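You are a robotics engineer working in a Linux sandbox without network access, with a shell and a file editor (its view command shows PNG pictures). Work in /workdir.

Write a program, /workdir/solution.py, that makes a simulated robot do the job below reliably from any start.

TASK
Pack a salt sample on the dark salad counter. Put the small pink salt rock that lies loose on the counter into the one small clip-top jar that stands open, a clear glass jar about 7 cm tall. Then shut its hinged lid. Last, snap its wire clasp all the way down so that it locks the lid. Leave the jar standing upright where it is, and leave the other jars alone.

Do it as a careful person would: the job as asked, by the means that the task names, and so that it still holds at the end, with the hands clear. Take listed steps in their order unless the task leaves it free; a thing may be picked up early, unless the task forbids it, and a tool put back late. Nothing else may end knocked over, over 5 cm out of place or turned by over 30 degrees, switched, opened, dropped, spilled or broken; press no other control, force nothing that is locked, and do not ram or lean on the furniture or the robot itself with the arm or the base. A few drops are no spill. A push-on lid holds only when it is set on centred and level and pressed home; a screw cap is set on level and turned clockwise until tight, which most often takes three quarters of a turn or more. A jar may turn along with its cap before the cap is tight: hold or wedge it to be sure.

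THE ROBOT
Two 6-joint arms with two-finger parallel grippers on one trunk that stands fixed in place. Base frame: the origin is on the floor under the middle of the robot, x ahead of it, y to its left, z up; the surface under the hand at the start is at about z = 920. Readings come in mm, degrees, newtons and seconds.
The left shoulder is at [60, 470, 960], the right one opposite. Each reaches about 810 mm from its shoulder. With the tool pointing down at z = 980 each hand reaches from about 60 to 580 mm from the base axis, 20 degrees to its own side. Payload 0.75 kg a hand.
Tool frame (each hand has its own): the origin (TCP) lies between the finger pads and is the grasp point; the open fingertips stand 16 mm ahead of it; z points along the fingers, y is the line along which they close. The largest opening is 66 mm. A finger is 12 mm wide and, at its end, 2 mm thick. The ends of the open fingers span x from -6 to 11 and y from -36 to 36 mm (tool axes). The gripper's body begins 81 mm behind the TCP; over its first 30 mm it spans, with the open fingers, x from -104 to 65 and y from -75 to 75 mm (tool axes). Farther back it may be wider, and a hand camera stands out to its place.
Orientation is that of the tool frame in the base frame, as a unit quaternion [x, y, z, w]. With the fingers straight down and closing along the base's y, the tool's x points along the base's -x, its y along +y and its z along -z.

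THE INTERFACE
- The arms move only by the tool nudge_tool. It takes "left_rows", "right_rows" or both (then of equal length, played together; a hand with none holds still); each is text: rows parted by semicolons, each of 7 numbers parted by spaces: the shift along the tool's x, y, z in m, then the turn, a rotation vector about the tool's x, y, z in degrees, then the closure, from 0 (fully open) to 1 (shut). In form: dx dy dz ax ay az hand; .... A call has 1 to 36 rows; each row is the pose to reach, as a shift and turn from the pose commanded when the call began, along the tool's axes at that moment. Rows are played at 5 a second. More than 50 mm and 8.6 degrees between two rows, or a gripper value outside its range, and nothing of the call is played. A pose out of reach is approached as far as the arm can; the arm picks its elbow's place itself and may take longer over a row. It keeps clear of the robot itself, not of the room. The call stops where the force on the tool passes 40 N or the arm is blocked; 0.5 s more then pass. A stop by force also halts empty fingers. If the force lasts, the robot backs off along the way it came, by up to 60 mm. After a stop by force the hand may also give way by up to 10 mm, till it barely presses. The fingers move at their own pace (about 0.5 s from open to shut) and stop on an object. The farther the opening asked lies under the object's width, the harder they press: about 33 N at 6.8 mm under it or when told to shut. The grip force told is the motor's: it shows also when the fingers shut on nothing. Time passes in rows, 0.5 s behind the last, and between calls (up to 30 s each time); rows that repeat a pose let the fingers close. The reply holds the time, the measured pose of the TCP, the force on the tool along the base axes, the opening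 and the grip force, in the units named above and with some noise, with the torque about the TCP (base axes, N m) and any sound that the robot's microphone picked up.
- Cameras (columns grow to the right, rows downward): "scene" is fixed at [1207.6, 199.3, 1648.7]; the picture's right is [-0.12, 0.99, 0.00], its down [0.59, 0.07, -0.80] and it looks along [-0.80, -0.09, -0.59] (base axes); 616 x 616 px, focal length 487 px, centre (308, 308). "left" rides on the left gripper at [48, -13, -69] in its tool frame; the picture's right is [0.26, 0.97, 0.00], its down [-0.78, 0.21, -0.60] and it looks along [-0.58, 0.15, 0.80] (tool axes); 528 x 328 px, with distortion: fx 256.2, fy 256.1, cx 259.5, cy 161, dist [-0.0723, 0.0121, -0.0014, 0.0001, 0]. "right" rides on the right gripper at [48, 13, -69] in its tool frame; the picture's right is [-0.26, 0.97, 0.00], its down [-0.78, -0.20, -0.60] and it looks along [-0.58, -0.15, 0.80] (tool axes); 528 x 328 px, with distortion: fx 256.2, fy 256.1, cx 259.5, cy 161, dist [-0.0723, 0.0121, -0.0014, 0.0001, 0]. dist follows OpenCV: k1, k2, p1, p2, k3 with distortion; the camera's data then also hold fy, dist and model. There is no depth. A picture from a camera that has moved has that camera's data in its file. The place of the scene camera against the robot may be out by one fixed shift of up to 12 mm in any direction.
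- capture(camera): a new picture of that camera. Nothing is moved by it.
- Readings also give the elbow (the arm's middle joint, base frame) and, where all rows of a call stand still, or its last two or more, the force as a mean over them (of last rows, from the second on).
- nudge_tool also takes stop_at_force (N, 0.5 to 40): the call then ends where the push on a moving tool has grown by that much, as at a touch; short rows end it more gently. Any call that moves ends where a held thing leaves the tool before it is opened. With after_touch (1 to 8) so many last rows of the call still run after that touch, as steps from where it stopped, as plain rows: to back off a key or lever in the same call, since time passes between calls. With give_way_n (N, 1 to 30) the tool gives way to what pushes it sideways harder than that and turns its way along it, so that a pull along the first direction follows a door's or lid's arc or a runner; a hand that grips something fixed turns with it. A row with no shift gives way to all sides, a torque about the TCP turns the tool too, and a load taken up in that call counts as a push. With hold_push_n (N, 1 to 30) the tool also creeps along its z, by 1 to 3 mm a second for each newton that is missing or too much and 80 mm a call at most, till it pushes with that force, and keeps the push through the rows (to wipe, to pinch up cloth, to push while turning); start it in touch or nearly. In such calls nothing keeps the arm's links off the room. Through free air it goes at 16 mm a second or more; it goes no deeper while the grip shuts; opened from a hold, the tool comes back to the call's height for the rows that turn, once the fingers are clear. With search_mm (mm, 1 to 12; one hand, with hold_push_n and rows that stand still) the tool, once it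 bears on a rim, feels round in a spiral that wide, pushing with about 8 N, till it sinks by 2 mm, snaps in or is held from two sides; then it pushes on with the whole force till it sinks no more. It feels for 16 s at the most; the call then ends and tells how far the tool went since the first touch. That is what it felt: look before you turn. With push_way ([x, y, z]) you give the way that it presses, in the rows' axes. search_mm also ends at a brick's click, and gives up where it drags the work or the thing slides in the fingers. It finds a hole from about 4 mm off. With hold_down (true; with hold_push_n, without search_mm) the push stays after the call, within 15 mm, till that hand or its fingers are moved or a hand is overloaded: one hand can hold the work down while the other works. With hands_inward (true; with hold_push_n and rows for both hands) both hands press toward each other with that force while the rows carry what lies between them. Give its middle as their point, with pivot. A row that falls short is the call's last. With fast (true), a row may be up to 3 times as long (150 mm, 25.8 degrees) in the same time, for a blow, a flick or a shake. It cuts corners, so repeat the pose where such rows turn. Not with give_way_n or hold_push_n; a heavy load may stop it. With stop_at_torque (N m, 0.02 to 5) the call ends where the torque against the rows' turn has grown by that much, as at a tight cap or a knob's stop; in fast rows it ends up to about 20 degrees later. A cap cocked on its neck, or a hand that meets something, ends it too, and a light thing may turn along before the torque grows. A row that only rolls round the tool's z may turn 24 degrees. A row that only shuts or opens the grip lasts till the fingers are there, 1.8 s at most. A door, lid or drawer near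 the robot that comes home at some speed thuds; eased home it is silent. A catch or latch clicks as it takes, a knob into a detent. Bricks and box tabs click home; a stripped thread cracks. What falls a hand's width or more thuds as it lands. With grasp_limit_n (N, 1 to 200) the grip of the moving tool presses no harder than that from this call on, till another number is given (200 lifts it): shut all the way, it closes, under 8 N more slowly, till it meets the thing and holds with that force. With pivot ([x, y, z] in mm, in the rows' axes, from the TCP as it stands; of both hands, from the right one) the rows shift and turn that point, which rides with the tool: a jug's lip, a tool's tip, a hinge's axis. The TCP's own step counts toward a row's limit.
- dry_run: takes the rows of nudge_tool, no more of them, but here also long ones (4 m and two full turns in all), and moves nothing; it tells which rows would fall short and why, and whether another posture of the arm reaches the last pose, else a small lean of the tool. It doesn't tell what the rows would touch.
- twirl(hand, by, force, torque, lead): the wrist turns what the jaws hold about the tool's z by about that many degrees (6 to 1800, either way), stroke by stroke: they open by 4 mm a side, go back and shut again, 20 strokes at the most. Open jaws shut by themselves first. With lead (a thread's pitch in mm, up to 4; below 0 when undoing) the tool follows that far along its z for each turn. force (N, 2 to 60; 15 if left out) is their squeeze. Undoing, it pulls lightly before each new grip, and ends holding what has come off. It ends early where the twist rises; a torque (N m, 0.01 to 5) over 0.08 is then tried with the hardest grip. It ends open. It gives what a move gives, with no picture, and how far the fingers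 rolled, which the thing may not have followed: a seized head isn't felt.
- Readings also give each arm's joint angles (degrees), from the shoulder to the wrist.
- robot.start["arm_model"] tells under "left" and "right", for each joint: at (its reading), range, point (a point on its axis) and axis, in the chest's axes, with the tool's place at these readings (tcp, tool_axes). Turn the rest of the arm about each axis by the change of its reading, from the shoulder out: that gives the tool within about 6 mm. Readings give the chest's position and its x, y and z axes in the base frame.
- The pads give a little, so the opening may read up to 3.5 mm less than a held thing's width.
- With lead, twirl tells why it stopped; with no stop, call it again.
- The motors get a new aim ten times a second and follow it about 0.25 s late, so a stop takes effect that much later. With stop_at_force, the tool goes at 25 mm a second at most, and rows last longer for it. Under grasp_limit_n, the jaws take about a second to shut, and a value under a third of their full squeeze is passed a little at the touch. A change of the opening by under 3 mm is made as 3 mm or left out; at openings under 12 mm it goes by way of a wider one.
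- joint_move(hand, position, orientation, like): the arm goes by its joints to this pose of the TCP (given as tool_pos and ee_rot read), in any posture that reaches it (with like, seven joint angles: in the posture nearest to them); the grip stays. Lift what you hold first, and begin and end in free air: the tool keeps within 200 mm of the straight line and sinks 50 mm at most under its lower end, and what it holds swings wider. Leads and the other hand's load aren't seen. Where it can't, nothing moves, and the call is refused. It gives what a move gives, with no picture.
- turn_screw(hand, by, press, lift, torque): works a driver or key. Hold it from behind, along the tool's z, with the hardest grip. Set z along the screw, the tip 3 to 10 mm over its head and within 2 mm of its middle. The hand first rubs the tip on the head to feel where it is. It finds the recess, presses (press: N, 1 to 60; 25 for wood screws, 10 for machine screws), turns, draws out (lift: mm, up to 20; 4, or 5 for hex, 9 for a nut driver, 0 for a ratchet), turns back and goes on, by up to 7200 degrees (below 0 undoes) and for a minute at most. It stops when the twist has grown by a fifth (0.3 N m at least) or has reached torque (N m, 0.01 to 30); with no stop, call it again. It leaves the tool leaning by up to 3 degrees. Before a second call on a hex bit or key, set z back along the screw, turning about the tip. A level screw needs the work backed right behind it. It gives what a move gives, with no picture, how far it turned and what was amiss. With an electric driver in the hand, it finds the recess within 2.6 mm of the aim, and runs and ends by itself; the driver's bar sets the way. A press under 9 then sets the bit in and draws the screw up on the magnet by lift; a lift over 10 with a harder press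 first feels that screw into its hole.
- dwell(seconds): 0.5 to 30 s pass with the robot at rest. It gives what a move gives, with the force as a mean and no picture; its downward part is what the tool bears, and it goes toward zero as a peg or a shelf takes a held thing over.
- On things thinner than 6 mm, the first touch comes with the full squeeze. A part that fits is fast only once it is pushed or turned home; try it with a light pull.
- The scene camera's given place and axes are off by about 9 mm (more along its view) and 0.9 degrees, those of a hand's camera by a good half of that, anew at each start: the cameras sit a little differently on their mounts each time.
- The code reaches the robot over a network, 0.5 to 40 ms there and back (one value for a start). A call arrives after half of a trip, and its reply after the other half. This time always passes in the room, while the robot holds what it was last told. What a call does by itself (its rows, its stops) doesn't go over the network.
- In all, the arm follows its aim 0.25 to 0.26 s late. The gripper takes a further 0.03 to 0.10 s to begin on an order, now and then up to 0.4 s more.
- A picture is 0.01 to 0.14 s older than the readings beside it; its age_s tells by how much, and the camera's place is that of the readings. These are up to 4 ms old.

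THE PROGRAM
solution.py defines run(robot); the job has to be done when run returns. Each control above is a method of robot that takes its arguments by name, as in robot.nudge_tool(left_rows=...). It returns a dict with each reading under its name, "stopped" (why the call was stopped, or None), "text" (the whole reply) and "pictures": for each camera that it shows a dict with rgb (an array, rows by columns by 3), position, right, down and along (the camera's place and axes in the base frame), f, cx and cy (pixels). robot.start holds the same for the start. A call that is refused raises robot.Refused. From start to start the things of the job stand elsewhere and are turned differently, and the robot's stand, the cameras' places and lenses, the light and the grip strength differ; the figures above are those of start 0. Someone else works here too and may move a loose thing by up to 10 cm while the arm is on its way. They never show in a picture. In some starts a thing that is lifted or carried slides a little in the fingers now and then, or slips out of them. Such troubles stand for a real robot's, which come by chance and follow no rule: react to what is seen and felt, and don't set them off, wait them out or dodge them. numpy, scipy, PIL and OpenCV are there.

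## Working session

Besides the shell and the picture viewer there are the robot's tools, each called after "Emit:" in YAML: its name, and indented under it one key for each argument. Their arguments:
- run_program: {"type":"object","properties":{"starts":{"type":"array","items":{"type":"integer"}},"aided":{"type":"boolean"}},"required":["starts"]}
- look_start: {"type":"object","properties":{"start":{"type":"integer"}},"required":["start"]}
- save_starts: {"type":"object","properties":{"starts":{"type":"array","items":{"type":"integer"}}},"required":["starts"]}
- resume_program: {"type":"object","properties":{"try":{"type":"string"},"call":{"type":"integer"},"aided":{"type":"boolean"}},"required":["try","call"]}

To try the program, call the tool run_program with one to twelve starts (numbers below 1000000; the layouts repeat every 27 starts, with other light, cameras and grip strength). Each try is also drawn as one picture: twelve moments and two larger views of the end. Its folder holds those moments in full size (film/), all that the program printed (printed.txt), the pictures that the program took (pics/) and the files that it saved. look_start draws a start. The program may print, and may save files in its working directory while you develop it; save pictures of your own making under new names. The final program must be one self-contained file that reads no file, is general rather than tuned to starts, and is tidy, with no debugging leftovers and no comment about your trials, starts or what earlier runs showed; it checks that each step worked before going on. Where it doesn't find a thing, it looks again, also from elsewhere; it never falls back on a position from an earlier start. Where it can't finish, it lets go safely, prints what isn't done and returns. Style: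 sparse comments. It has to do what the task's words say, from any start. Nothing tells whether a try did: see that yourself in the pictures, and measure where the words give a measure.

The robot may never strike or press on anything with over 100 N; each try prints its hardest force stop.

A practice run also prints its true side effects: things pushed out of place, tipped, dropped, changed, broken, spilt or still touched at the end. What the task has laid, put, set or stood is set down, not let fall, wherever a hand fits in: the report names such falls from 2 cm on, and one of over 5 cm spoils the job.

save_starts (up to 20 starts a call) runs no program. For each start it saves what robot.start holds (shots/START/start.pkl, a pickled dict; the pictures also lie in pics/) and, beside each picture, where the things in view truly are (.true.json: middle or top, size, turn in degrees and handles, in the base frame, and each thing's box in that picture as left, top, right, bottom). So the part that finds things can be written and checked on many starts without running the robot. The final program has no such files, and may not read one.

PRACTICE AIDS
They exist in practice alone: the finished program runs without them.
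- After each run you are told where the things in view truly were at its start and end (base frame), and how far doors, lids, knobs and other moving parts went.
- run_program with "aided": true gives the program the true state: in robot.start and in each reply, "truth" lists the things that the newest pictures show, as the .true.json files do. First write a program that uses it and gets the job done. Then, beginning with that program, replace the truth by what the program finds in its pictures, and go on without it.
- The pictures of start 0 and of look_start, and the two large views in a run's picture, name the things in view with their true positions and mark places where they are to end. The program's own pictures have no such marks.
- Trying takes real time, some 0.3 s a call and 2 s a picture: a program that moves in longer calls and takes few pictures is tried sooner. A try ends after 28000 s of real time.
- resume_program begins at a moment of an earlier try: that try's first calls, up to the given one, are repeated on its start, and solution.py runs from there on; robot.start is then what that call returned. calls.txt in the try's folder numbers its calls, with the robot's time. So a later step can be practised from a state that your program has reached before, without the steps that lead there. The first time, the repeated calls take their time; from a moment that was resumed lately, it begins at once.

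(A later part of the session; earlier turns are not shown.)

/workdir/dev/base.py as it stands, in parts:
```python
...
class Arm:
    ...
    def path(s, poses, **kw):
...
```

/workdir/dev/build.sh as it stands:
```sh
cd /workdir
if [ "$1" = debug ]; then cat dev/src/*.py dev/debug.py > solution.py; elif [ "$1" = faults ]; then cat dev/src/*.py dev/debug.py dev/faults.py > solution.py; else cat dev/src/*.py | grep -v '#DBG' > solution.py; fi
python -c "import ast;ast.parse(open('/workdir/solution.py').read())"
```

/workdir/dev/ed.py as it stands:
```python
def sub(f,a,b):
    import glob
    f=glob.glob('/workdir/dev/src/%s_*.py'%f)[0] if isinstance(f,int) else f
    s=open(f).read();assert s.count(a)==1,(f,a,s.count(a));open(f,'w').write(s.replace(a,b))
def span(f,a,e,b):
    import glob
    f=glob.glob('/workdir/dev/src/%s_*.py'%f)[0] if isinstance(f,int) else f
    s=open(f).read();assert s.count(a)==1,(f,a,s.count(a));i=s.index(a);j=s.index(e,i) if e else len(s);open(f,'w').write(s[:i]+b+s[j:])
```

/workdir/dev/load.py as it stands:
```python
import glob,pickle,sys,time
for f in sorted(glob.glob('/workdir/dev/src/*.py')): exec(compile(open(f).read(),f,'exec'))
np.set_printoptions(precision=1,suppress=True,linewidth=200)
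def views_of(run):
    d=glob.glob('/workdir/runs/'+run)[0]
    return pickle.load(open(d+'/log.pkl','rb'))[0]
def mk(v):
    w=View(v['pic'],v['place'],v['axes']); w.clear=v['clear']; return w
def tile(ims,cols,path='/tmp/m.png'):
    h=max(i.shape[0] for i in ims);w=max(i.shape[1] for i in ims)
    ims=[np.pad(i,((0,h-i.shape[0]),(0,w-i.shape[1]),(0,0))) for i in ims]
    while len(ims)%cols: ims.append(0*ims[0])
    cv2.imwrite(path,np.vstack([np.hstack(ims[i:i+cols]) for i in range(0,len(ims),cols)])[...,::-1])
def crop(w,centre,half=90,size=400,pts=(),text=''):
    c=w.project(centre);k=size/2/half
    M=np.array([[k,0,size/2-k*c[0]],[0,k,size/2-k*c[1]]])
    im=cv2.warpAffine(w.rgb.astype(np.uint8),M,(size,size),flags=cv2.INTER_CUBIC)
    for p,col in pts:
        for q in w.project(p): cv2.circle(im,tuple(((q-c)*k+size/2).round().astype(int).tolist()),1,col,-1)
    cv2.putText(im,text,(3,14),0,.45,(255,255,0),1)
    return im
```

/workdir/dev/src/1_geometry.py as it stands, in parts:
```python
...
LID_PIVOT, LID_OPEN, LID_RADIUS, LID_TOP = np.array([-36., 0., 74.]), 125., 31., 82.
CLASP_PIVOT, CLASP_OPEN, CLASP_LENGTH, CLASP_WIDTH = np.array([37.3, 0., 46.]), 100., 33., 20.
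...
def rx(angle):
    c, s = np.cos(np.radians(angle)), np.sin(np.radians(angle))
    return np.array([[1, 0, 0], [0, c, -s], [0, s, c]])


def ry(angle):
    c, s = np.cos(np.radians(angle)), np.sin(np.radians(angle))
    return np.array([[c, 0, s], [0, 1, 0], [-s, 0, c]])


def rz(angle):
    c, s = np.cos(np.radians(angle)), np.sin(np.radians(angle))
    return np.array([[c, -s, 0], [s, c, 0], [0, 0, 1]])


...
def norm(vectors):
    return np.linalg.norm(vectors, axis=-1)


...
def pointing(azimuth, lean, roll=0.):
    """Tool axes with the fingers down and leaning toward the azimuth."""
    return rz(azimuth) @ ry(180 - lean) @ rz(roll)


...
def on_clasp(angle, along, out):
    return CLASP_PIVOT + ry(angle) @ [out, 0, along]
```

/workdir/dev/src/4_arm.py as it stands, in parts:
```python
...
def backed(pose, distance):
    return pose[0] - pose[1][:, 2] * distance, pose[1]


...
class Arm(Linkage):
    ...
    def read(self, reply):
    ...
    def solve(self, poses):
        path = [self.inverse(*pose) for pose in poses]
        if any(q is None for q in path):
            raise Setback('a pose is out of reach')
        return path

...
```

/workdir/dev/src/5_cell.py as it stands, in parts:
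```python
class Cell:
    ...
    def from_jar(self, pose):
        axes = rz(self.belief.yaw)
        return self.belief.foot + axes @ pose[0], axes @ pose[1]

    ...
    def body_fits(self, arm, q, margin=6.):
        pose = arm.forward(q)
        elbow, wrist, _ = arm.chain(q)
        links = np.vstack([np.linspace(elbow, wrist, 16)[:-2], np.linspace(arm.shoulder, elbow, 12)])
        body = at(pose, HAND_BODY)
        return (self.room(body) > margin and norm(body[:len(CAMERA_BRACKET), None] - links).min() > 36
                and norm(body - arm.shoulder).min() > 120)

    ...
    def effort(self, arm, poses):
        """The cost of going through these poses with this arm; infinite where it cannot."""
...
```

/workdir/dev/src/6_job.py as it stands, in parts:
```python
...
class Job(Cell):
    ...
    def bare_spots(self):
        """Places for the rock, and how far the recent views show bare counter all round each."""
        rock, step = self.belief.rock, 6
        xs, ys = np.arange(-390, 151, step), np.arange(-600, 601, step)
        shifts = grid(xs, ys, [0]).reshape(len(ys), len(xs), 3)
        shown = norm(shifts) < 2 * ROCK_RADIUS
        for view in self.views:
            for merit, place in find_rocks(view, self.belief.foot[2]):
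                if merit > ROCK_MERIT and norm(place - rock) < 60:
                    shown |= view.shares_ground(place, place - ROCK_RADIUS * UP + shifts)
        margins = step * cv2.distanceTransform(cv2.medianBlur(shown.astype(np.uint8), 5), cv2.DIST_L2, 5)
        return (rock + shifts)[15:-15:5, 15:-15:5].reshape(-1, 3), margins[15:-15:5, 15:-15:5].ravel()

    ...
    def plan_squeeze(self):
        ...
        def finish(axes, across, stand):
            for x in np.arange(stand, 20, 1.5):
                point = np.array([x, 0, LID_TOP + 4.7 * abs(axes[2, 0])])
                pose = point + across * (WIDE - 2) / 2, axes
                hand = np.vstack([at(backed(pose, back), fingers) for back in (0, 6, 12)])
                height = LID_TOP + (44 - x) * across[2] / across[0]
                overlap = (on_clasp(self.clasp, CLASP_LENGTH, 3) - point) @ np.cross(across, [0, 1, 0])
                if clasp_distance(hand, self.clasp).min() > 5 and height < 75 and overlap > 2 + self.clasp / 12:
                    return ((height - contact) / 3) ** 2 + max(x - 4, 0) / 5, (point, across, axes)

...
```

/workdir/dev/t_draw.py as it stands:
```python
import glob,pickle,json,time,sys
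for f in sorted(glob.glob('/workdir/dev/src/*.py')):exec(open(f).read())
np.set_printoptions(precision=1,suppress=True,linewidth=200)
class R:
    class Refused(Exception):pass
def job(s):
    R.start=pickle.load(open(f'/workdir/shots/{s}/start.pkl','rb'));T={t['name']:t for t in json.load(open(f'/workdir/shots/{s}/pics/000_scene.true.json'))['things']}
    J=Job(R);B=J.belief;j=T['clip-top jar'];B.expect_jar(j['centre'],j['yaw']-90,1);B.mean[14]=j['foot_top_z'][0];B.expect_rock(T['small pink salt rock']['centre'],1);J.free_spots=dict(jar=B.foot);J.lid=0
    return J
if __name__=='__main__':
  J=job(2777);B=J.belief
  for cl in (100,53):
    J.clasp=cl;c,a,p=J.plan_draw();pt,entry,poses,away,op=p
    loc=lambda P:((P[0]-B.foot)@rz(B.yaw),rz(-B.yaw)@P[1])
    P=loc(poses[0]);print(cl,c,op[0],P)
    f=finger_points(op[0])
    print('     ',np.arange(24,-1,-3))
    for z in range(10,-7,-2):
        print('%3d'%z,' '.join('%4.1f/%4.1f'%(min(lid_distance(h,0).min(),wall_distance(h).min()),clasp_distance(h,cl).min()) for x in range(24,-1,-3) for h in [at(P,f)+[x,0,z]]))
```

View /tmp/m.png

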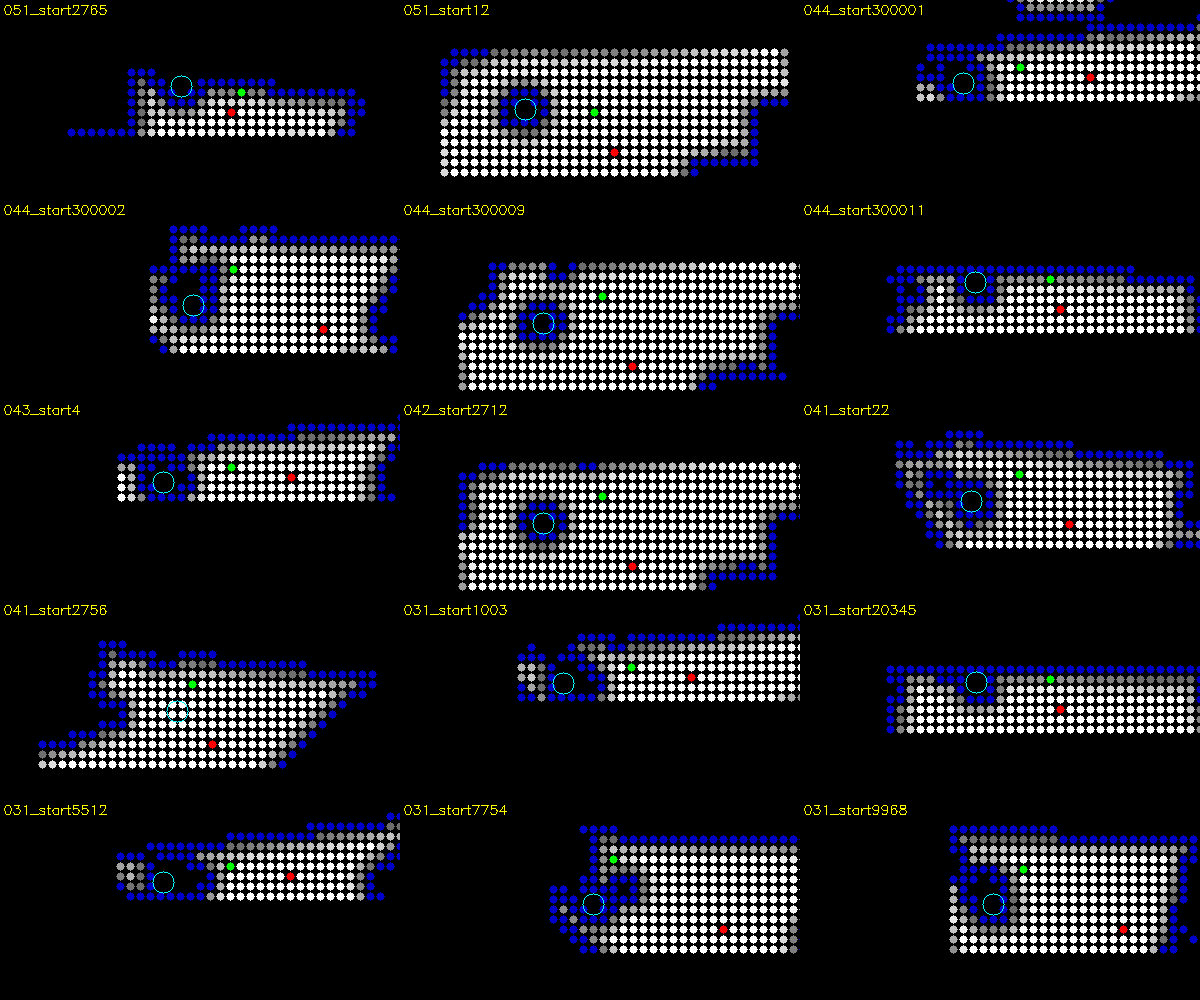

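```bash
cd /workdir && PYTHONPATH=dev python - <<'E'
from ed import *
sub(6,'''        margins = step * cv2.distanceTransform(cv2.medianBlur(shown.astype(np.uint8), 5), cv2.DIST_L2, 5)
''','''        labels = cv2.connectedComponents(cv2.medianBlur(shown.astype(np.uint8), 5), connectivity=4)[1]
        counter = labels == labels.flat[norm(shifts).argmin()]
        margins = step * cv2.distanceTransform(counter.astype(np.uint8), cv2.DIST_L2, 5)
''')
E
python dev/t_free.py 051_start2765 044_start300001 | cut -c1-150; python dev/t_plan.py 189 2217 220 142 175 150 115 195 178 100053
```

```text
051_start2765 rock [538.4  95.8 945.7] jar [459.2 -54.  931.7] spot [478.4 125.8 945.7] margin 42.0 0.2 10.6 s
044_start300001 rock [432.9 271.8 937.6] jar [ 451.4 -109.6  923.6] spot [402.9  61.8 937.6] margin 99.54419 0.3 5.7 s
189 l grasp 2.3 l30 rel 2.3 l8 z59 | lid l 0.7 l20 | l30>89 | l26>72 | l39>60 | l39>49 | l39>38 | l40>26 NO_CLASP (0 1 4s)Traceback (most recent call last):
  File "/workdir/dev/t_plan.py", line 8, in <module>
    a=J.arm=J.choose_rock_arm();g=J.plan_grasp(a,B.rock);r=J.plan_release(a,26)
            ~~~~~~~~~~~~~~~~~^^
  File "<string>", line 78, in choose_rock_arm
Failure: neither hand can take the salt rock where it lies
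```

```bash
cd /workdir && python dev/t_plan.py 220 142 175 150 115 195 178 100053; cat dev/variants.py; python dev/variants.py | cut -c1-200 | tail -70
```

```text
220 l grasp 0.2 l0 rel RELAY | lid l 7.1 l56 | r42>60 | r48>26 | sq r x2 l18 (3 1 1s)
142 l grasp 0.3 l0 rel 5.1 l28 z63 | lid r 3.4 l28 | DRAW l l58 b48 | sq l x2 l29 (2 1 1s)
175 l grasp 1.9 l24 rel 3.4 l22 z61 | lid l 10.6 l56 | l37>60 | l44>26 | sq l x2 l16 (1 1 2s)
150 l grasp 0.9 l8 rel 7.1 l22 z64 | lid l 2.0 l35 | r48>60 | r41>26 | sq r x2 l18 (2 1 2s)
115 l grasp 0.3 l0 rel 3.2 l16 z60 | lid r 2.9 l20 | l44>60 | l39>26 | sq l x2 l18 (1 1 2s)
195 r grasp 5.0 l44 rel 0.2 l0 z57 | lid r 0.9 l10 | r80>60 | r81>26 | sq r x2 l16 (1 1 3s)
178 l grasp 0.2 l0 rel 0.9 l0 z57 | lid l 0.5 l10 | l43>72 | l43>49 | l42>32 | sq l x9 l30 (1 1 4s)
100053 l grasp 0.2 l0 rel 0.2 l0 z57 | lid l 0.6 l10 | l61>60 | l69>26 | sq l x2 l16 (1 1 4s)
import json,glob,numpy as np,collections
V=collections.defaultdict(lambda:collections.defaultdict(list))
for f in glob.glob('shots/*/pics/000_scene.true.json'):
    s=int(f.split('/')[1]);T={}
    for g in glob.glob(f'shots/{s}/pics/*.true.json'):T.update({t['name']:t for t in json.load(open(g))['things']})
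    if 'clip-top jar' not in T or 'small pink salt rock' not in T:print('missing',s);continue
    j=T['clip-top jar'];r=T['small pink salt rock']['centre'];V[s%27][(round(j['centre'][0]/4)*4,round(j['centre'][1]/4)*4,round(r[0]/4)*4,round(r[1]/4)*4)].append(s)
for l in sorted(V):
    if len(V[l])>1:print(l,*[f'{k}x{len(v)} e.g.{min(v)};' for k,v in V[l].items()])
0 (512, 288, 496, 96)x2 e.g.108; (512, 488, 496, 296)x7 e.g.0; (560, 240, 544, 48)x1 e.g.189;
2 (536, -68, 632, 36)x6 e.g.2756; (480, -112, 576, -8)x7 e.g.2;
3 (512, -416, 628, -368)x13 e.g.3; (548, -120, 664, -68)x2 e.g.2217;
4 (456, -112, 440, 276)x9 e.g.4; (500, -56, 480, 332)x1 e.g.220;
7 (404, -12, 360, 252)x8 e.g.7; (452, -16, 412, 248)x2 e.g.142;
8 (468, 72, 448, 252)x7 e.g.35; (516, 16, 492, 200)x2 e.g.8; (456, -128, 432, 52)x1 e.g.100043;
9 (464, -44, 544, 140)x7 e.g.9; (464, -44, 544, 144)x3 e.g.117;
10 (428, -80, 488, 116)x9 e.g.10; (472, -132, 532, 64)x1 e.g.145;
11 (404, -100, 484, 48)x12 e.g.11; (460, -56, 540, 92)x2 e.g.38;
12 (576, -168, 704, 104)x12 e.g.39; (528, -224, 656, 48)x2 e.g.12;
13 (556, 72, 676, 296)x8 e.g.13; (568, 168, 688, 392)x2 e.g.175;
14 (448, -72, 532, 180)x9 e.g.14; (352, -20, 432, 232)x5 e.g.41;
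15 (420, -32, 520, 184)x4 e.g.150; (368, -32, 472, 188)x6 e.g.15;
20 (464, -64, 572, -44)x11 e.g.20; (512, -16, 624, 8)x4 e.g.47;
21 (480, 16, 564, 192)x2 e.g.264; (524, 72, 608, 248)x8 e.g.21;
22 (508, -84, 580, 212)x9 e.g.22; (520, 16, 588, 312)x1 e.g.100003;
23 (428, -60, 480, 76)x8 e.g.23; (468, 96, 520, 228)x2 e.g.100004; (480, -104, 532, 32)x4 e.g.2777;
```

```bash
cd /workdir && cat > /tmp/t.py <<'E'
import sys;sys.path.append('/workdir/dev')
exec(open('/workdir/dev/t_draw.py').read().split("if __name__")[0])
J=job(189);J.clasp=26;arm=J.arms[0];J.arm=arm
for askew in (0,-7,7,-14,14):
  print('askew',askew)
  for tilt in (10,16,22):
    o=''
    for side in range(-72,73,8):
        best='  .  '
        for roll in (-90,90):
            axes, across = pointing(180, tilt) @ rx(side) @ rz(roll), ry(tilt)[:, 0]
            stand = np.clip(44 - (LID_TOP - 70) / np.tan(np.radians(tilt)), -8, 12)
            m=np.array([44.,0,0])
            poses = [(m+rz(askew)@(np.array([stand, 0, LID_TOP]) + across * half-m), rz(askew)@axes) for half in (34, 14)]
            poses = [J.from_jar(pose) for pose in [backed(poses[0], 16), *poses]]
            e=J.effort(arm,poses)
            if e<np.inf: best='%4.1f%s'%(e,' ' if all(J.body_fits(arm,q) for q in arm.solve(poses)) else 'B')
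        o+=best
    print(tilt,o)
E
python /tmp/t.py
```

```text
askew 0
10  0.5B 0.4  0.5  1.4   .    .    .    .    .    .    .    .    .    .    .    .    .    .    .  
16  0.5B 0.7  2.8   .    .    .    .    .    .    .    .    .    .    .    .    .    .    .    .  
22  0.8B  .    .    .    .    .    .    .    .    .    .    .    .    .    .    .    .    .    .  
askew -7
10  0.6B 1.3   .    .    .    .    .    .    .    .    .    .    .    .    .    .    .    .    .  
16  2.2B  .    .    .    .    .    .    .    .    .    .    .    .    .    .    .    .    .    .  
22   .    .    .    .    .    .    .    .    .    .    .    .    .    .    .    .    .    .    .  
askew 7
10  0.5B 0.4  0.4  0.4  1.0   .    .    .    .    .    .    .    .    .    .    .    .    .    .  
16  0.5B 0.4  0.4  1.6   .    .    .    .    .    .    .    .    .    .    .    .    .    .    .  
22  0.5B 0.5  1.8   .    .    .    .    .    .    .    .    .    .    .    .    .    .    .    .  
askew -14
10   .    .    .    .    .    .    .    .    .    .    .    .    .    .    .    .    .    .    .  
16   .    .    .    .    .    .    .    .    .    .    .    .    .    .    .    .    .    .    .  
22   .    .    .    .    .    .    .    .    .    .    .    .    .    .    .    .    .    .    .  
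askew 14
10  0.5B 0.4  0.4  0.4  0.4  1.4   .    .    .    .    .    .    .    .    .    .    .    .    .  
16  0.5B 0.4  0.4  0.4  1.6   .    .    .    .    .    .    .    .    .    .    .    .    .    .  
22  0.5B 0.4  0.4  1.4   .    .    .    .    .    .    .    .    .    .    .    .    .    .    .  
```

```bash
cd /workdir && PYTHONPATH=dev python - <<'E'
from ed import *
sub(6,'''                overlap = (on_clasp(self.clasp, CLASP_LENGTH, 3) - point) @ np.cross(across, [0, 1, 0])
''','''                overlap = (on_clasp(self.clasp, CLASP_LENGTH, 3) - [x, 0, LID_TOP]) @ np.cross(across, [0, 1, 0])
''')
E
python dev/t_plan.py 189 142 178 39 2777 38 23 12 0 26 145 108; sh dev/build.sh debug
```

```text
189 l grasp 2.3 l30 rel 2.3 l8 z59 | lid l 0.7 l20 | l30>89 | l26>72 | l39>60 | l39>49 | l39>38 | l40>26 | sq l x1 l57 (1 1 4s)
142 l grasp 0.3 l0 rel 5.1 l28 z63 | lid r 3.4 l28 | DRAW l l58 b48 | sq l x2 l29 (2 1 1s)
178 l grasp 0.2 l0 rel 0.9 l0 z57 | lid l 0.5 l10 | l43>72 | l43>49 | l42>32 | sq l x4 l29 (1 1 4s)
39 l grasp 5.3 l52 rel RELAY | lid r 3.7 l28 | DRAW r l67 b57 | sq r x4 l35 (1 1 1s)
2777 r grasp 3.8 l48 rel 2.2 l8 z59 | lid r 0.8 l20 | DRAW l l69 b49 | sq l x4 l50 (1 1 1s)
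38 l grasp 1.5 l16 rel 10.2 l28 z65 | lid r 3.0 l20 | DRAW r l72 b60 | sq r x4 l35 (3 1 1s)
23 r grasp 3.2 l36 rel 2.1 l8 z59 | lid r 0.8 l20 | DRAW l l63 b55 | sq l x4 l35 (1 1 1s)
12 l grasp 4.9 l48 rel RELAY | lid r 2.8 l20 | r43>72 | r44>49 | r40>38 | sq r x9 l25 (0 1 4s)
0 l grasp 0.2 l0 rel 0.2 l0 z57 | lid l 0.4 l10 | l47>72 | l43>43 | l43>21 | sq l x-2 l15 (0 1 2s)
26 l grasp 0.2 l0 rel 0.3 l0 z57 | lid l 0.4 l10 | l46>72 | l53>49 | l43>26 | sq l x1 l34 (1 1 2s)
145 r grasp 3.5 l44 rel 1.2 l8 z59 | lid r 0.7 l20 | r36>77 | r40>60 | r39>43 | r39>26 | sq r x1 l34 (0 1 3s)
108 l grasp 1.3 l16 rel 0.2 l0 z57 | lid l 0.4 l10 | l37>72 | l45>49 | l45>26 | sq l x1 l27 (1 1 2s)
```

Emit:
run_program:
  starts: [2765,189,220,142,175,150,115,195,178,100053]

```text
start 2765: the program ran to its end; ended at 230 s after 106 calls; force stops 0; side effects: none; picture: runs/052_start2765/film.png
truly, at the start (base frame, mm): small pink salt rock middle [539.0, 92.0, 944.0], turned 178.0 degrees; clip-top jar middle [460.0, -55.0, 966.0], turned 84.0 degrees; clip-top jar lid middle [400.0, -49.0, 1031.0], turned to 125.0 degrees (shut 0.0, open 125.0); clip-top jar clasp middle [517.0, -61.0, 968.0], turned to 100.0 degrees (shut 0.0, open 100.0)
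truly, at the end (base frame, mm): small pink salt rock middle [451.0, -58.0, 948.0], turned -41.0 degrees; clip-top jar middle [454.0, -56.0, 966.0], turned 85.0 degrees; clip-top jar lid middle [454.0, -56.0, 1009.0], turned to -0.0 degrees (shut 0.0, open 125.0); clip-top jar clasp middle [496.0, -59.0, 997.0], turned to 0.0 degrees (shut 0.0, open 100.0); big cork lid middle [576.0, -506.0, 1139.0], turned 84.0 degrees; clump of cucumber slices middle [527.0, -495.0, 1031.0], turned -102.0 degrees; clump of cucumber slices middle [561.0, -458.0, 1031.0], turned -162.0 degrees; clump of cucumber slices middle [542.0, -543.0, 1031.0], turned -42.0 degrees; clump of cucumber slices middle [537.0, -474.0, 993.0], turned -129.0 degrees; clump of cucumber slices middle [529.0, -523.0, 993.0], turned -69.0 degrees; clump of cucumber slices middle [526.0, -500.0, 955.0], turned -96.0 degrees; big pickle jar middle [576.0, -506.0, 1030.0], turned 84.0 degrees; clump of cucumber slices middle [584.0, -456.0, 993.0], turned 171.0 degrees; clump of cucumber slices middle [609.0, -469.0, 1031.0], turned 138.0 degrees; clump of cucumber slices middle [556.0, -460.0, 955.0], turned -156.0 degrees; clump of cucumber slices middle [591.0, -553.0, 1031.0], turned 18.0 degrees
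truly, parts that move: clip-top jar lid turns from 0 (shut) to 125 (open) degrees: 125 at the start, -0 to 125 on the way, -0 at the end; clip-top jar clasp turns from 0 (shut) to 100 (open) degrees: 100 at the start, -0 to 100 on the way, 0 at the end

start 189: the program ran to its end; ended at 238 s after 144 calls; force stops 0; side effects: none; picture: runs/052_start189/film.png
truly, at the start (base frame, mm): small pink salt rock middle [546.0, 46.0, 944.0], turned 100.0 degrees; clip-top jar middle [560.0, 240.0, 966.0], turned 88.0 degrees; clip-top jar lid middle [500.0, 243.0, 1031.0], turned to 125.0 degrees (shut 0.0, open 125.0); clip-top jar clasp middle [618.0, 238.0, 968.0], turned to 100.0 degrees (shut 0.0, open 100.0); iced tea dispenser tap middle [443.0, -421.0, 1045.0], turned to 0.0 degrees (shut 0.0, open 90.0); iced tea dispenser clasp middle [515.0, -421.0, 1265.0], turned to 0.0 degrees (shut 0.0, open 100.0); iced tea dispenser middle [563.0, -421.0, 1125.0], turned -90.0 degrees; iced tea dispenser lid middle [591.0, -421.0, 1277.0], turned to -0.0 degrees (shut 0.0, open 125.0); wooden block middle [591.0, -421.0, 955.0], turned -90.0 degrees
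truly, at the end (base frame, mm): small pink salt rock middle [574.0, 228.0, 947.0], turned 66.0 degrees; clip-top jar middle [568.0, 238.0, 966.0], turned 80.0 degrees; clip-top jar lid middle [568.0, 238.0, 1009.0], turned to -0.0 degrees (shut 0.0, open 125.0); clip-top jar clasp middle [625.0, 228.0, 968.0], turned to 99.0 degrees (shut 0.0, open 100.0); iced tea dispenser clasp middle [515.0, -421.0, 1265.0], turned to 0.0 degrees (shut 0.0, open 100.0); iced tea dispenser tap middle [443.0, -421.0, 1045.0], turned to 0.0 degrees (shut 0.0, open 90.0); iced tea dispenser lid middle [591.0, -421.0, 1277.0], turned to -0.0 degrees (shut 0.0, open 125.0); iced tea dispenser middle [563.0, -421.0, 1125.0], turned -90.0 degrees; wooden block middle [591.0, -421.0, 955.0], turned -90.0 degrees
truly, parts that move: clip-top jar lid turns from 0 (shut) to 125 (open) degrees: 125 at the start, -0 to 125 on the way, -0 at the end; clip-top jar clasp turns from 0 (shut) to 100 (open) degrees: 100 at the start, 96.3 to 100 on the way, 99 at the end; iced tea dispenser tap turns from 0 (shut) to 90 (open) degrees: 0 at the start, 0 to 0 on the way, 0 at the end; iced tea dispenser clasp turns from 0 (shut) to 100 (open) degrees: 0 at the start, 0 to 0 on the way, 0 at the end; iced tea dispenser lid turns from 0 (shut) to 125 (open) degrees: -0 at the start, -0 to -0 on the way, -0 at the end
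trying again: neither hand can work the clasp where the jar stands
trying again: neither hand can work the clasp where the jar stands
trying again: neither hand can work the clasp where the jar stands
trying again: neither hand can work the clasp where the jar stands
trying again: neither hand can work the clasp where the jar stands
trying again: neither hand can work the clasp where the jar stands
trying again: neither hand can work the clasp where the jar stands
trying again: neither hand can work the clasp where the jar stands
trying again: neither hand can work the clasp where the jar stands
trying again: neither hand can work the clasp where the jar stands
trying again: neither hand can work the clasp where the jar stands
trying again: neither hand can work the clasp where the jar stands
trying again: neither hand can work the clasp where the jar stands
trying again: neither hand can work the clasp where the jar stands
Not finished, it did not work in repeated tries: the clasp is not locked.

start 220: the program ran to its end; ended at 272 s after 127 calls; force stops 0; side effects: none; picture: runs/052_start220/film.png
truly, at the start (base frame, mm): small pink salt rock middle [482.0, 332.0, 943.0], turned 22.0 degrees; clip-top jar middle [499.0, -54.0, 964.0], turned -56.0 degrees; clip-top jar lid middle [549.0, -21.0, 1029.0], turned to 125.0 degrees (shut 0.0, open 125.0); clip-top jar clasp middle [451.0, -86.0, 966.0], turned to 100.0 degrees (shut 0.0, open 100.0); clump of cucumber slices middle [592.0, -330.0, 1029.0], turned -149.0 degrees; clump of cucumber slices middle [568.0, -374.0, 1029.0], turned -89.0 degrees; clump of cucumber slices middle [573.0, -351.0, 991.0], turned -116.0 degrees; big cork lid middle [618.0, -373.0, 1137.0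], turned 97.0 degrees; clump of cucumber slices middle [615.0, -323.0, 991.0], turned -176.0 degrees; clump of cucumber slices middle [588.0, -333.0, 953.0], turned -143.0 degrees
truly, at the end (base frame, mm): small pink salt rock middle [487.0, -62.0, 948.0], turned 26.0 degrees; clip-top jar middle [497.0, -55.0, 964.0], turned -58.0 degrees; clip-top jar lid middle [497.0, -55.0, 1007.0], turned to -0.0 degrees (shut 0.0, open 125.0); clip-top jar clasp middle [461.0, -77.0, 995.0], turned to 0.0 degrees (shut 0.0, open 100.0); clump of cucumber slices middle [568.0, -374.0, 1029.0], turned -89.0 degrees; big cork lid middle [618.0, -373.0, 1137.0], turned 97.0 degrees; clump of cucumber slices middle [594.0, -417.0, 1029.0], turned -29.0 degrees; clump of cucumber slices middle [577.0, -401.0, 991.0], turned -56.0 degrees; clump of cucumber slices middle [592.0, -330.0, 1029.0], turned -149.0 degrees; clump of cucumber slices middle [573.0, -351.0, 991.0], turned -116.0 degrees; clump of cucumber slices middle [568.0, -379.0, 953.0], turned -83.0 degrees; big pickle jar middle [618.0, -373.0, 1028.0], turned 97.0 degrees; clump of cucumber slices middle [621.0, -423.0, 991.0], turned 4.0 degrees; clump of cucumber slices middle [644.0, -416.0, 1029.0], turned 31.0 degrees; clump of cucumber slices middle [598.0, -419.0, 953.0], turned -23.0 degrees; clump of cucumber slices middle [588.0, -333.0, 953.0], turned -143.0 degrees
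truly, parts that move: clip-top jar lid turns from 0 (shut) to 125 (open) degrees: 125 at the start, -0 to 125 on the way, -0 at the end; clip-top jar clasp turns from 0 (shut) to 100 (open) degrees: 100 at the start, -0 to 100 on the way, 0 at the end

start 142: the program ran to its end; ended at 216 s after 105 calls; force stops 0; side effects: none; picture: runs/052_start142/film.png
truly, at the start (base frame, mm): small pink salt rock middle [411.0, 250.0, 944.0], turned -161.0 degrees; clip-top jar middle [453.0, -14.0, 965.0], turned 153.0 degrees; clip-top jar lid middle [425.0, -69.0, 1030.0], turned to 125.0 degrees (shut 0.0, open 125.0); clip-top jar clasp middle [478.0, 37.0, 967.0], turned to 100.0 degrees (shut 0.0, open 100.0); clump of cucumber slices middle [524.0, -428.0, 1030.0], turned -98.0 degrees; clump of cucumber slices middle [543.0, -474.0, 1030.0], turned -38.0 degrees; big cork lid middle [574.0, -435.0, 1138.0], turned 88.0 degrees; clump of cucumber slices middle [528.0, -456.0, 992.0], turned -65.0 degrees; clump of cucumber slices middle [533.0, -406.0, 992.0], turned -125.0 degrees; clump of cucumber slices middle [555.0, -389.0, 1030.0], turned -158.0 degrees; clump of cucumber slices middle [524.0, -433.0, 954.0], turned -92.0 degrees; big pickle jar middle [574.0, -435.0, 1029.0], turned 88.0 degrees; clump of cucumber slices middle [569.0, -485.0, 992.0], turned -5.0 degrees; clump of cucumber slices middle [547.0, -478.0, 954.0], turned -32.0 degrees; clump of cucumber slices middle [592.0, -482.0, 1030.0], turned 22.0 degrees; clump of cucumber slices middle [550.0, -391.0, 954.0], turned -152.0 degrees
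truly, at the end (base frame, mm): small pink salt rock middle [456.0, -26.0, 949.0], turned -174.0 degrees; clip-top jar middle [452.0, -13.0, 965.0], turned 154.0 degrees; clip-top jar lid middle [452.0, -13.0, 1008.0], turned to -0.0 degrees (shut 0.0, open 125.0); clip-top jar clasp middle [470.0, 25.0, 996.0], turned to 0.0 degrees (shut 0.0, open 100.0); big cork lid middle [574.0, -435.0, 1138.0], turned 88.0 degrees; clump of cucumber slices middle [524.0, -428.0, 1030.0], turned -98.0 degrees; clump of cucumber slices middle [543.0, -474.0, 1030.0], turned -38.0 degrees; clump of cucumber slices middle [555.0, -389.0, 1030.0], turned -158.0 degrees; clump of cucumber slices middle [528.0, -456.0, 992.0], turned -65.0 degrees; clump of cucumber slices middle [533.0, -406.0, 992.0], turned -125.0 degrees; clump of cucumber slices middle [524.0, -433.0, 954.0], turned -92.0 degrees; big pickle jar middle [574.0, -435.0, 1029.0], turned 88.0 degrees; clump of cucumber slices middle [592.0, -482.0, 1030.0], turned 22.0 degrees; clump of cucumber slices middle [569.0, -485.0, 992.0], turned -5.0 degrees; clump of cucumber slices middle [578.0, -385.0, 992.0], turned 175.0 degrees; clump of cucumber slices middle [547.0, -478.0, 954.0], turned -32.0 degrees
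truly, parts that move: clip-top jar lid turns from 0 (shut) to 125 (open) degrees: 125 at the start, -0 to 125 on the way, -0 at the end; clip-top jar clasp turns from 0 (shut) to 100 (open) degrees: 100 at the start, -0 to 100 on the way, 0 at the end

start 175: the program ran to its end; ended at 158 s after 86 calls; force stops 0; side effects: none; picture: runs/052_start175/film.png
truly, at the start (base frame, mm): small pink salt rock middle [687.0, 394.0, 941.0], turned 179.0 degrees; clip-top jar middle [569.0, 169.0, 962.0], turned -133.0 degrees; clip-top jar lid middle [613.0, 127.0, 1027.0], turned to 125.0 degrees (shut 0.0, open 125.0); clip-top jar clasp middle [527.0, 208.0, 964.0], turned to 100.0 degrees (shut 0.0, open 100.0); clump of cucumber slices middle [557.0, -238.0, 989.0], turned -70.0 degrees; clump of cucumber slices middle [556.0, -210.0, 1027.0], turned -103.0 degrees; clump of cucumber slices middle [596.0, -270.0, 989.0], turned -10.0 degrees; big cork lid middle [604.0, -221.0, 1135.0], turned 83.0 degrees; clump of cucumber slices middle [619.0, -269.0, 1027.0], turned 17.0 degrees; clump of cucumber slices middle [574.0, -261.0, 951.0], turned -37.0 degrees; clump of cucumber slices middle [555.0, -215.0, 951.0], turned -97.0 degrees; clump of cucumber slices middle [566.0, -189.0, 989.0], turned -130.0 degrees; big pickle jar middle [604.0, -221.0, 1026.0], turned 83.0 degrees; clump of cucumber slices middle [624.0, -267.0, 951.0], turned 23.0 degrees; clump of cucumber slices middle [590.0, -173.0, 1027.0], turned -163.0 degrees; clump of cucumber slices middle [643.0, -253.0, 989.0], turned 50.0 degrees
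truly, at the end (base frame, mm): small pink salt rock middle [569.0, 165.0, 946.0], turned 145.0 degrees; clip-top jar middle [573.0, 167.0, 962.0], turned -135.0 degrees; clip-top jar lid middle [573.0, 167.0, 1005.0], turned to -0.0 degrees (shut 0.0, open 125.0); clip-top jar clasp middle [543.0, 196.0, 993.0], turned to 0.0 degrees (shut 0.0, open 100.0); clump of cucumber slices middle [570.0, -258.0, 1027.0], turned -43.0 degrees; big cork lid middle [604.0, -221.0, 1135.0], turned 83.0 degrees; clump of cucumber slices middle [556.0, -210.0, 1027.0], turned -103.0 degrees; clump of cucumber slices middle [557.0, -238.0, 989.0], turned -70.0 degrees; clump of cucumber slices middle [596.0, -270.0, 989.0], turned -10.0 degrees; clump of cucumber slices middle [619.0, -269.0, 1027.0], turned 17.0 degrees; clump of cucumber slices middle [574.0, -261.0, 951.0], turned -37.0 degrees; clump of cucumber slices middle [566.0, -189.0, 989.0], turned -130.0 degrees; clump of cucumber slices middle [555.0, -215.0, 951.0], turned -97.0 degrees; big pickle jar middle [604.0, -221.0, 1026.0], turned 83.0 degrees
truly, parts that move: clip-top jar lid turns from 0 (shut) to 125 (open) degrees: 125 at the start, -0 to 125 on the way, -0 at the end; clip-top jar clasp turns from 0 (shut) to 100 (open) degrees: 100 at the start, -0 to 100 on the way, 0 at the end

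start 150: the program ran to its end; ended at 203 s after 103 calls; force stops 0; side effects: none; picture: runs/052_start150/film.png
truly, at the start (base frame, mm): small pink salt rock middle [521.0, 184.0, 944.0], turned -47.0 degrees; clip-top jar middle [419.0, -33.0, 966.0], turned 14.0 degrees; clip-top jar lid middle [404.0, 26.0, 1031.0], turned to 125.0 degrees (shut 0.0, open 125.0); clip-top jar clasp middle [434.0, -89.0, 968.0], turned to 100.0 degrees (shut 0.0, open 100.0); big cork lid middle [440.0, -377.0, 1139.0], turned 87.0 degrees; clump of cucumber slices middle [423.0, -330.0, 1031.0], turned -159.0 degrees; clump of cucumber slices middle [391.0, -369.0, 1031.0], turned -99.0 degrees; clump of cucumber slices middle [400.0, -347.0, 993.0], turned -126.0 degrees; clump of cucumber slices middle [472.0, -338.0, 1031.0], turned 141.0 degrees; clump of cucumber slices middle [446.0, -327.0, 993.0], turned 174.0 degrees; clump of cucumber slices middle [418.0, -332.0, 955.0], turned -153.0 degrees; big pickle jar middle [440.0, -377.0, 1030.0], turned 87.0 degrees; clump of cucumber slices middle [409.0, -415.0, 1031.0], turned -39.0 degrees; clump of cucumber slices middle [395.0, -397.0, 993.0], turned -66.0 degrees; clump of cucumber slices middle [390.0, -374.0, 955.0], turned -93.0 degrees; clump of cucumber slices middle [468.0, -335.0, 955.0], turned 147.0 degrees
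truly, at the end (base frame, mm): small pink salt rock middle [433.0, -46.0, 949.0], turned 124.0 degrees; clip-top jar middle [425.0, -36.0, 966.0], turned 13.0 degrees; clip-top jar lid middle [425.0, -36.0, 1009.0], turned to -0.0 degrees (shut 0.0, open 125.0); clip-top jar clasp middle [434.0, -77.0, 997.0], turned to 0.0 degrees (shut 0.0, open 100.0); big cork lid middle [440.0, -377.0, 1139.0], turned 87.0 degrees; clump of cucumber slices middle [391.0, -369.0, 1031.0], turned -99.0 degrees; clump of cucumber slices middle [409.0, -415.0, 1031.0], turned -39.0 degrees; clump of cucumber slices middle [395.0, -397.0, 993.0], turned -66.0 degrees; clump of cucumber slices middle [423.0, -330.0, 1031.0], turned -159.0 degrees; clump of cucumber slices middle [458.0, -424.0, 1031.0], turned 21.0 degrees; clump of cucumber slices middle [400.0, -347.0, 993.0], turned -126.0 degrees; big pickle jar middle [440.0, -377.0, 1030.0], turned 87.0 degrees; clump of cucumber slices middle [435.0, -426.0, 993.0], turned -6.0 degrees; clump of cucumber slices middle [472.0, -338.0, 1031.0], turned 141.0 degrees; clump of cucumber slices middle [490.0, -385.0, 1031.0], turned 81.0 degrees; clump of cucumber slices middle [390.0, -374.0, 955.0], turned -93.0 degrees
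truly, parts that move: clip-top jar lid turns from 0 (shut) to 125 (open) degrees: 125 at the start, -0 to 125 on the way, -0 at the end; clip-top jar clasp turns from 0 (shut) to 100 (open) degrees: 100 at the start, -0 to 100 on the way, 0 at the end

start 115: the program ran to its end; ended at 219 s after 113 calls; force stops 0; side effects: none; picture: runs/052_start115/film.png
truly, at the start (base frame, mm): small pink salt rock middle [361.0, 252.0, 930.0], turned -161.0 degrees; clip-top jar middle [403.0, -12.0, 951.0], turned 153.0 degrees; clip-top jar lid middle [375.0, -67.0, 1016.0], turned to 125.0 degrees (shut 0.0, open 125.0); clip-top jar clasp middle [428.0, 39.0, 953.0], turned to 100.0 degrees (shut 0.0, open 100.0); clump of cucumber slices middle [474.0, -426.0, 1016.0], turned -98.0 degrees; big cork lid middle [524.0, -433.0, 1124.0], turned 88.0 degrees; clump of cucumber slices middle [493.0, -473.0, 1016.0], turned -38.0 degrees; clump of cucumber slices middle [478.0, -454.0, 978.0], turned -65.0 degrees; clump of cucumber slices middle [505.0, -387.0, 1016.0], turned -158.0 degrees; clump of cucumber slices middle [483.0, -405.0, 978.0], turned -125.0 degrees; clump of cucumber slices middle [474.0, -431.0, 940.0], turned -92.0 degrees; big pickle jar middle [524.0, -433.0, 1015.0], turned 88.0 degrees; clump of cucumber slices middle [542.0, -480.0, 1016.0], turned 22.0 degrees; clump of cucumber slices middle [519.0, -483.0, 978.0], turned -5.0 degrees; clump of cucumber slices middle [497.0, -476.0, 940.0], turned -32.0 degrees; clump of cucumber slices middle [555.0, -394.0, 1016.0], turned 142.0 degrees
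truly, at the end (base frame, mm): small pink salt rock middle [413.0, -21.0, 935.0], turned -170.0 degrees; clip-top jar middle [404.0, -11.0, 951.0], turned 157.0 degrees; clip-top jar lid middle [404.0, -11.0, 994.0], turned to -0.0 degrees (shut 0.0, open 125.0); clip-top jar clasp middle [420.0, 28.0, 982.0], turned to 0.0 degrees (shut 0.0, open 100.0); big cork lid middle [524.0, -433.0, 1124.0], turned 88.0 degrees; clump of cucumber slices middle [474.0, -426.0, 1016.0], turned -98.0 degrees; clump of cucumber slices middle [493.0, -473.0, 1016.0], turned -38.0 degrees; clump of cucumber slices middle [505.0, -387.0, 1016.0], turned -158.0 degrees; clump of cucumber slices middle [478.0, -454.0, 978.0], turned -65.0 degrees; clump of cucumber slices middle [483.0, -405.0, 978.0], turned -125.0 degrees; big pickle jar middle [524.0, -433.0, 1015.0], turned 88.0 degrees; clump of cucumber slices middle [542.0, -480.0, 1016.0], turned 22.0 degrees; clump of cucumber slices middle [474.0, -431.0, 940.0], turned -92.0 degrees; clump of cucumber slices middle [519.0, -483.0, 978.0], turned -5.0 degrees; clump of cucumber slices middle [555.0, -394.0, 1016.0], turned 142.0 degrees; clump of cucumber slices middle [528.0, -383.0, 978.0], turned 175.0 degrees
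truly, parts that move: clip-top jar lid turns from 0 (shut) to 125 (open) degrees: 125 at the start, -0 to 125 on the way, -0 at the end; clip-top jar clasp turns from 0 (shut) to 100 (open) degrees: 100 at the start, -0 to 100 on the way, 0 at the end

start 195: the program ran to its end; ended at 183 s after 95 calls; force stops 0; side effects: none; picture: runs/052_start195/film.png
truly, at the start (base frame, mm): small pink salt rock middle [545.0, -85.0, 939.0], turned 129.0 degrees; clip-top jar middle [398.0, -164.0, 961.0], turned -72.0 degrees; clip-top jar lid middle [456.0, -145.0, 1026.0], turned to 125.0 degrees (shut 0.0, open 125.0); clip-top jar clasp middle [343.0, -182.0, 963.0], turned to 100.0 degrees (shut 0.0, open 100.0); clump of cucumber slices middle [529.0, -605.0, 1026.0], turned -160.0 degrees; big cork lid middle [547.0, -652.0, 1134.0], turned 86.0 degrees; clump of cucumber slices middle [552.0, -602.0, 988.0], turned 173.0 degrees
truly, at the end (base frame, mm): small pink salt rock middle [393.0, -173.0, 942.0], turned 118.0 degrees; clip-top jar middle [398.0, -162.0, 961.0], turned -73.0 degrees; clip-top jar lid middle [398.0, -162.0, 1003.0], turned to -0.0 degrees (shut 0.0, open 125.0); clip-top jar clasp middle [358.0, -175.0, 992.0], turned to 0.0 degrees (shut 0.0, open 100.0); big cork lid middle [547.0, -652.0, 1134.0], turned 86.0 degrees; clump of cucumber slices middle [497.0, -644.0, 1026.0], turned -100.0 degrees; clump of cucumber slices middle [529.0, -605.0, 1026.0], turned -160.0 degrees; clump of cucumber slices middle [506.0, -622.0, 988.0], turned -127.0 degrees; clump of cucumber slices middle [552.0, -602.0, 988.0], turned 173.0 degrees; clump of cucumber slices middle [515.0, -691.0, 1026.0], turned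 -40.0 degrees; clump of cucumber slices middle [501.0, -672.0, 988.0], turned -67.0 degrees; clump of cucumber slices middle [578.0, -614.0, 1026.0], turned 140.0 degrees; clump of cucumber slices middle [524.0, -607.0, 950.0], turned -154.0 degrees; clump of cucumber slices middle [497.0, -649.0, 950.0], turned -94.0 degrees; big pickle jar middle [547.0, -652.0, 1025.0], turned 86.0 degrees; clump of cucumber slices middle [564.0, -699.0, 1026.0], turned 20.0 degrees
truly, parts that move: clip-top jar lid turns from 0 (shut) to 125 (open) degrees: 125 at the start, -0 to 125 on the way, -0 at the end; clip-top jar clasp turns from 0 (shut) to 100 (open) degrees: 100 at the start, 0 to 100 on the way, 0 at the end

start 178: the program ran to its end; ended at 334 s after 184 calls; force stops 0; side effects: none; picture: runs/052_start178/film.png
truly, at the start (base frame, mm): small pink salt rock middle [383.0, 254.0, 938.0], turned 5.0 degrees; clip-top jar middle [408.0, 91.0, 960.0], turned -6.0 degrees; clip-top jar lid middle [413.0, 152.0, 1025.0], turned to 125.0 degrees (shut 0.0, open 125.0); clip-top jar clasp middle [402.0, 34.0, 962.0], turned to 100.0 degrees (shut 0.0, open 100.0); clump of cucumber slices middle [450.0, -351.0, 1025.0], turned -30.0 degrees; big cork lid middle [475.0, -308.0, 1133.0], turned 96.0 degrees; clump of cucumber slices middle [433.0, -335.0, 987.0], turned -57.0 degrees; clump of cucumber slices middle [500.0, -351.0, 1025.0], turned 30.0 degrees; clump of cucumber slices middle [478.0, -358.0, 987.0], turned 3.0 degrees; clump of cucumber slices middle [430.0, -285.0, 987.0], turned -117.0 degrees; big pickle jar middle [475.0, -308.0, 1024.0], turned 96.0 degrees; clump of cucumber slices middle [425.0, -313.0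, 949.0], turned -84.0 degrees; clump of cucumber slices middle [525.0, -308.0, 1025.0], turned 90.0 degrees; clump of cucumber slices middle [519.0, -330.0, 987.0], turned 63.0 degrees; clump of cucumber slices middle [504.0, -348.0, 949.0], turned 36.0 degrees; clump of cucumber slices middle [500.0, -264.0, 1025.0], turned 150.0 degrees
truly, at the end (base frame, mm): small pink salt rock middle [418.0, 99.0, 943.0], turned 12.0 degrees; clip-top jar middle [411.0, 104.0, 960.0], turned 11.0 degrees; clip-top jar lid middle [411.0, 104.0, 1002.0], turned to -0.0 degrees (shut 0.0, open 125.0); clip-top jar clasp middle [419.0, 62.0, 991.0], turned to 0.0 degrees (shut 0.0, open 100.0); big cork lid middle [475.0, -308.0, 1133.0], turned 96.0 degrees; clump of cucumber slices middle [450.0, -351.0, 1025.0], turned -30.0 degrees; clump of cucumber slices middle [425.0, -308.0, 1025.0], turned -90.0 degrees; clump of cucumber slices middle [433.0, -335.0, 987.0], turned -57.0 degrees; clump of cucumber slices middle [500.0, -351.0, 1025.0], turned 30.0 degrees; clump of cucumber slices middle [430.0, -285.0, 987.0], turned -117.0 degrees; clump of cucumber slices middle [478.0, -358.0, 987.0], turned 3.0 degrees; big pickle jar middle [475.0, -308.0, 1024.0], turned 96.0 degrees; clump of cucumber slices middle [425.0, -313.0, 949.0], turned -84.0 degrees; clump of cucumber slices middle [455.0, -354.0, 949.0], turned -24.0 degrees; clump of cucumber slices middle [525.0, -308.0, 1025.0], turned 90.0 degrees; clump of cucumber slices middle [500.0, -264.0, 1025.0], turned 150.0 degrees
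truly, parts that move: clip-top jar lid turns from 0 (shut) to 125 (open) degrees: 125 at the start, -0 to 125 on the way, -0 at the end; clip-top jar clasp turns from 0 (shut) to 100 (open) degrees: 100 at the start, -0 to 100 on the way, 0 at the end

start 100053: the program ran to its end; ended at 150 s after 84 calls; force stops 0; side effects: none; picture: runs/052_start100053/film.png
truly, at the start (base frame, mm): small pink salt rock middle [287.0, 303.0, 931.0], turned -147.0 degrees; clip-top jar middle [367.0, 207.0, 953.0], turned 106.0 degrees; clip-top jar lid middle [309.0, 190.0, 1018.0], turned to 125.0 degrees (shut 0.0, open 125.0); clip-top jar clasp middle [422.0, 223.0, 955.0], turned to 100.0 degrees (shut 0.0, open 100.0); clump of cucumber slices middle [431.0, -340.0, 1018.0], turned -33.0 degrees; big cork lid middle [458.0, -298.0, 1126.0], turned 93.0 degrees; clump of cucumber slices middle [415.0, -323.0, 980.0], turned -60.0 degrees; clump of cucumber slices middle [481.0, -342.0, 1018.0], turned 27.0 degrees; clump of cucumber slices middle [458.0, -348.0, 980.0], turned 0.0 degrees; clump of cucumber slices middle [435.0, -343.0, 942.0], turned -27.0 degrees; big pickle jar middle [458.0, -298.0, 1017.0], turned 93.0 degrees; clump of cucumber slices middle [414.0, -273.0, 980.0], turned -120.0 degrees; clump of cucumber slices middle [435.0, -253.0, 1018.0], turned -153.0 degrees; clump of cucumber slices middle [408.0, -301.0, 942.0], turned -87.0 degrees; clump of cucumber slices middle [508.0, -300.0, 1018.0], turned 87.0 degrees; clump of cucumber slices middle [501.0, -323.0, 980.0], turned 60.0 degrees
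truly, at the end (base frame, mm): small pink salt rock middle [370.0, 205.0, 936.0], turned -150.0 degrees; clip-top jar middle [371.0, 206.0, 953.0], turned 106.0 degrees; clip-top jar lid middle [371.0, 206.0, 996.0], turned to -0.0 degrees (shut 0.0, open 125.0); clip-top jar clasp middle [411.0, 218.0, 984.0], turned to 0.0 degrees (shut 0.0, open 100.0); big cork lid middle [458.0, -298.0, 1126.0], turned 93.0 degrees; clump of cucumber slices middle [431.0, -340.0, 1018.0], turned -33.0 degrees; clump of cucumber slices middle [408.0, -295.0, 1018.0], turned -93.0 degrees; clump of cucumber slices middle [415.0, -323.0, 980.0], turned -60.0 degrees; clump of cucumber slices middle [481.0, -342.0, 1018.0], turned 27.0 degrees; clump of cucumber slices middle [435.0, -253.0, 1018.0], turned -153.0 degrees; clump of cucumber slices middle [458.0, -348.0, 980.0], turned 0.0 degrees; clump of cucumber slices middle [414.0, -273.0, 980.0], turned -120.0 degrees; big pickle jar middle [458.0, -298.0, 1017.0], turned 93.0 degrees; clump of cucumber slices middle [435.0, -343.0, 942.0], turned -27.0 degrees; clump of cucumber slices middle [408.0, -301.0, 942.0], turned -87.0 degrees; clump of cucumber slices middle [508.0, -300.0, 1018.0], turned 87.0 degrees
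truly, parts that move: clip-top jar lid turns from 0 (shut) to 125 (open) degrees: 125 at the start, -0 to 125 on the way, -0 at the end; clip-top jar clasp turns from 0 (shut) to 100 (open) degrees: 100 at the start, -0 to 100 on the way, 0 at the end
```

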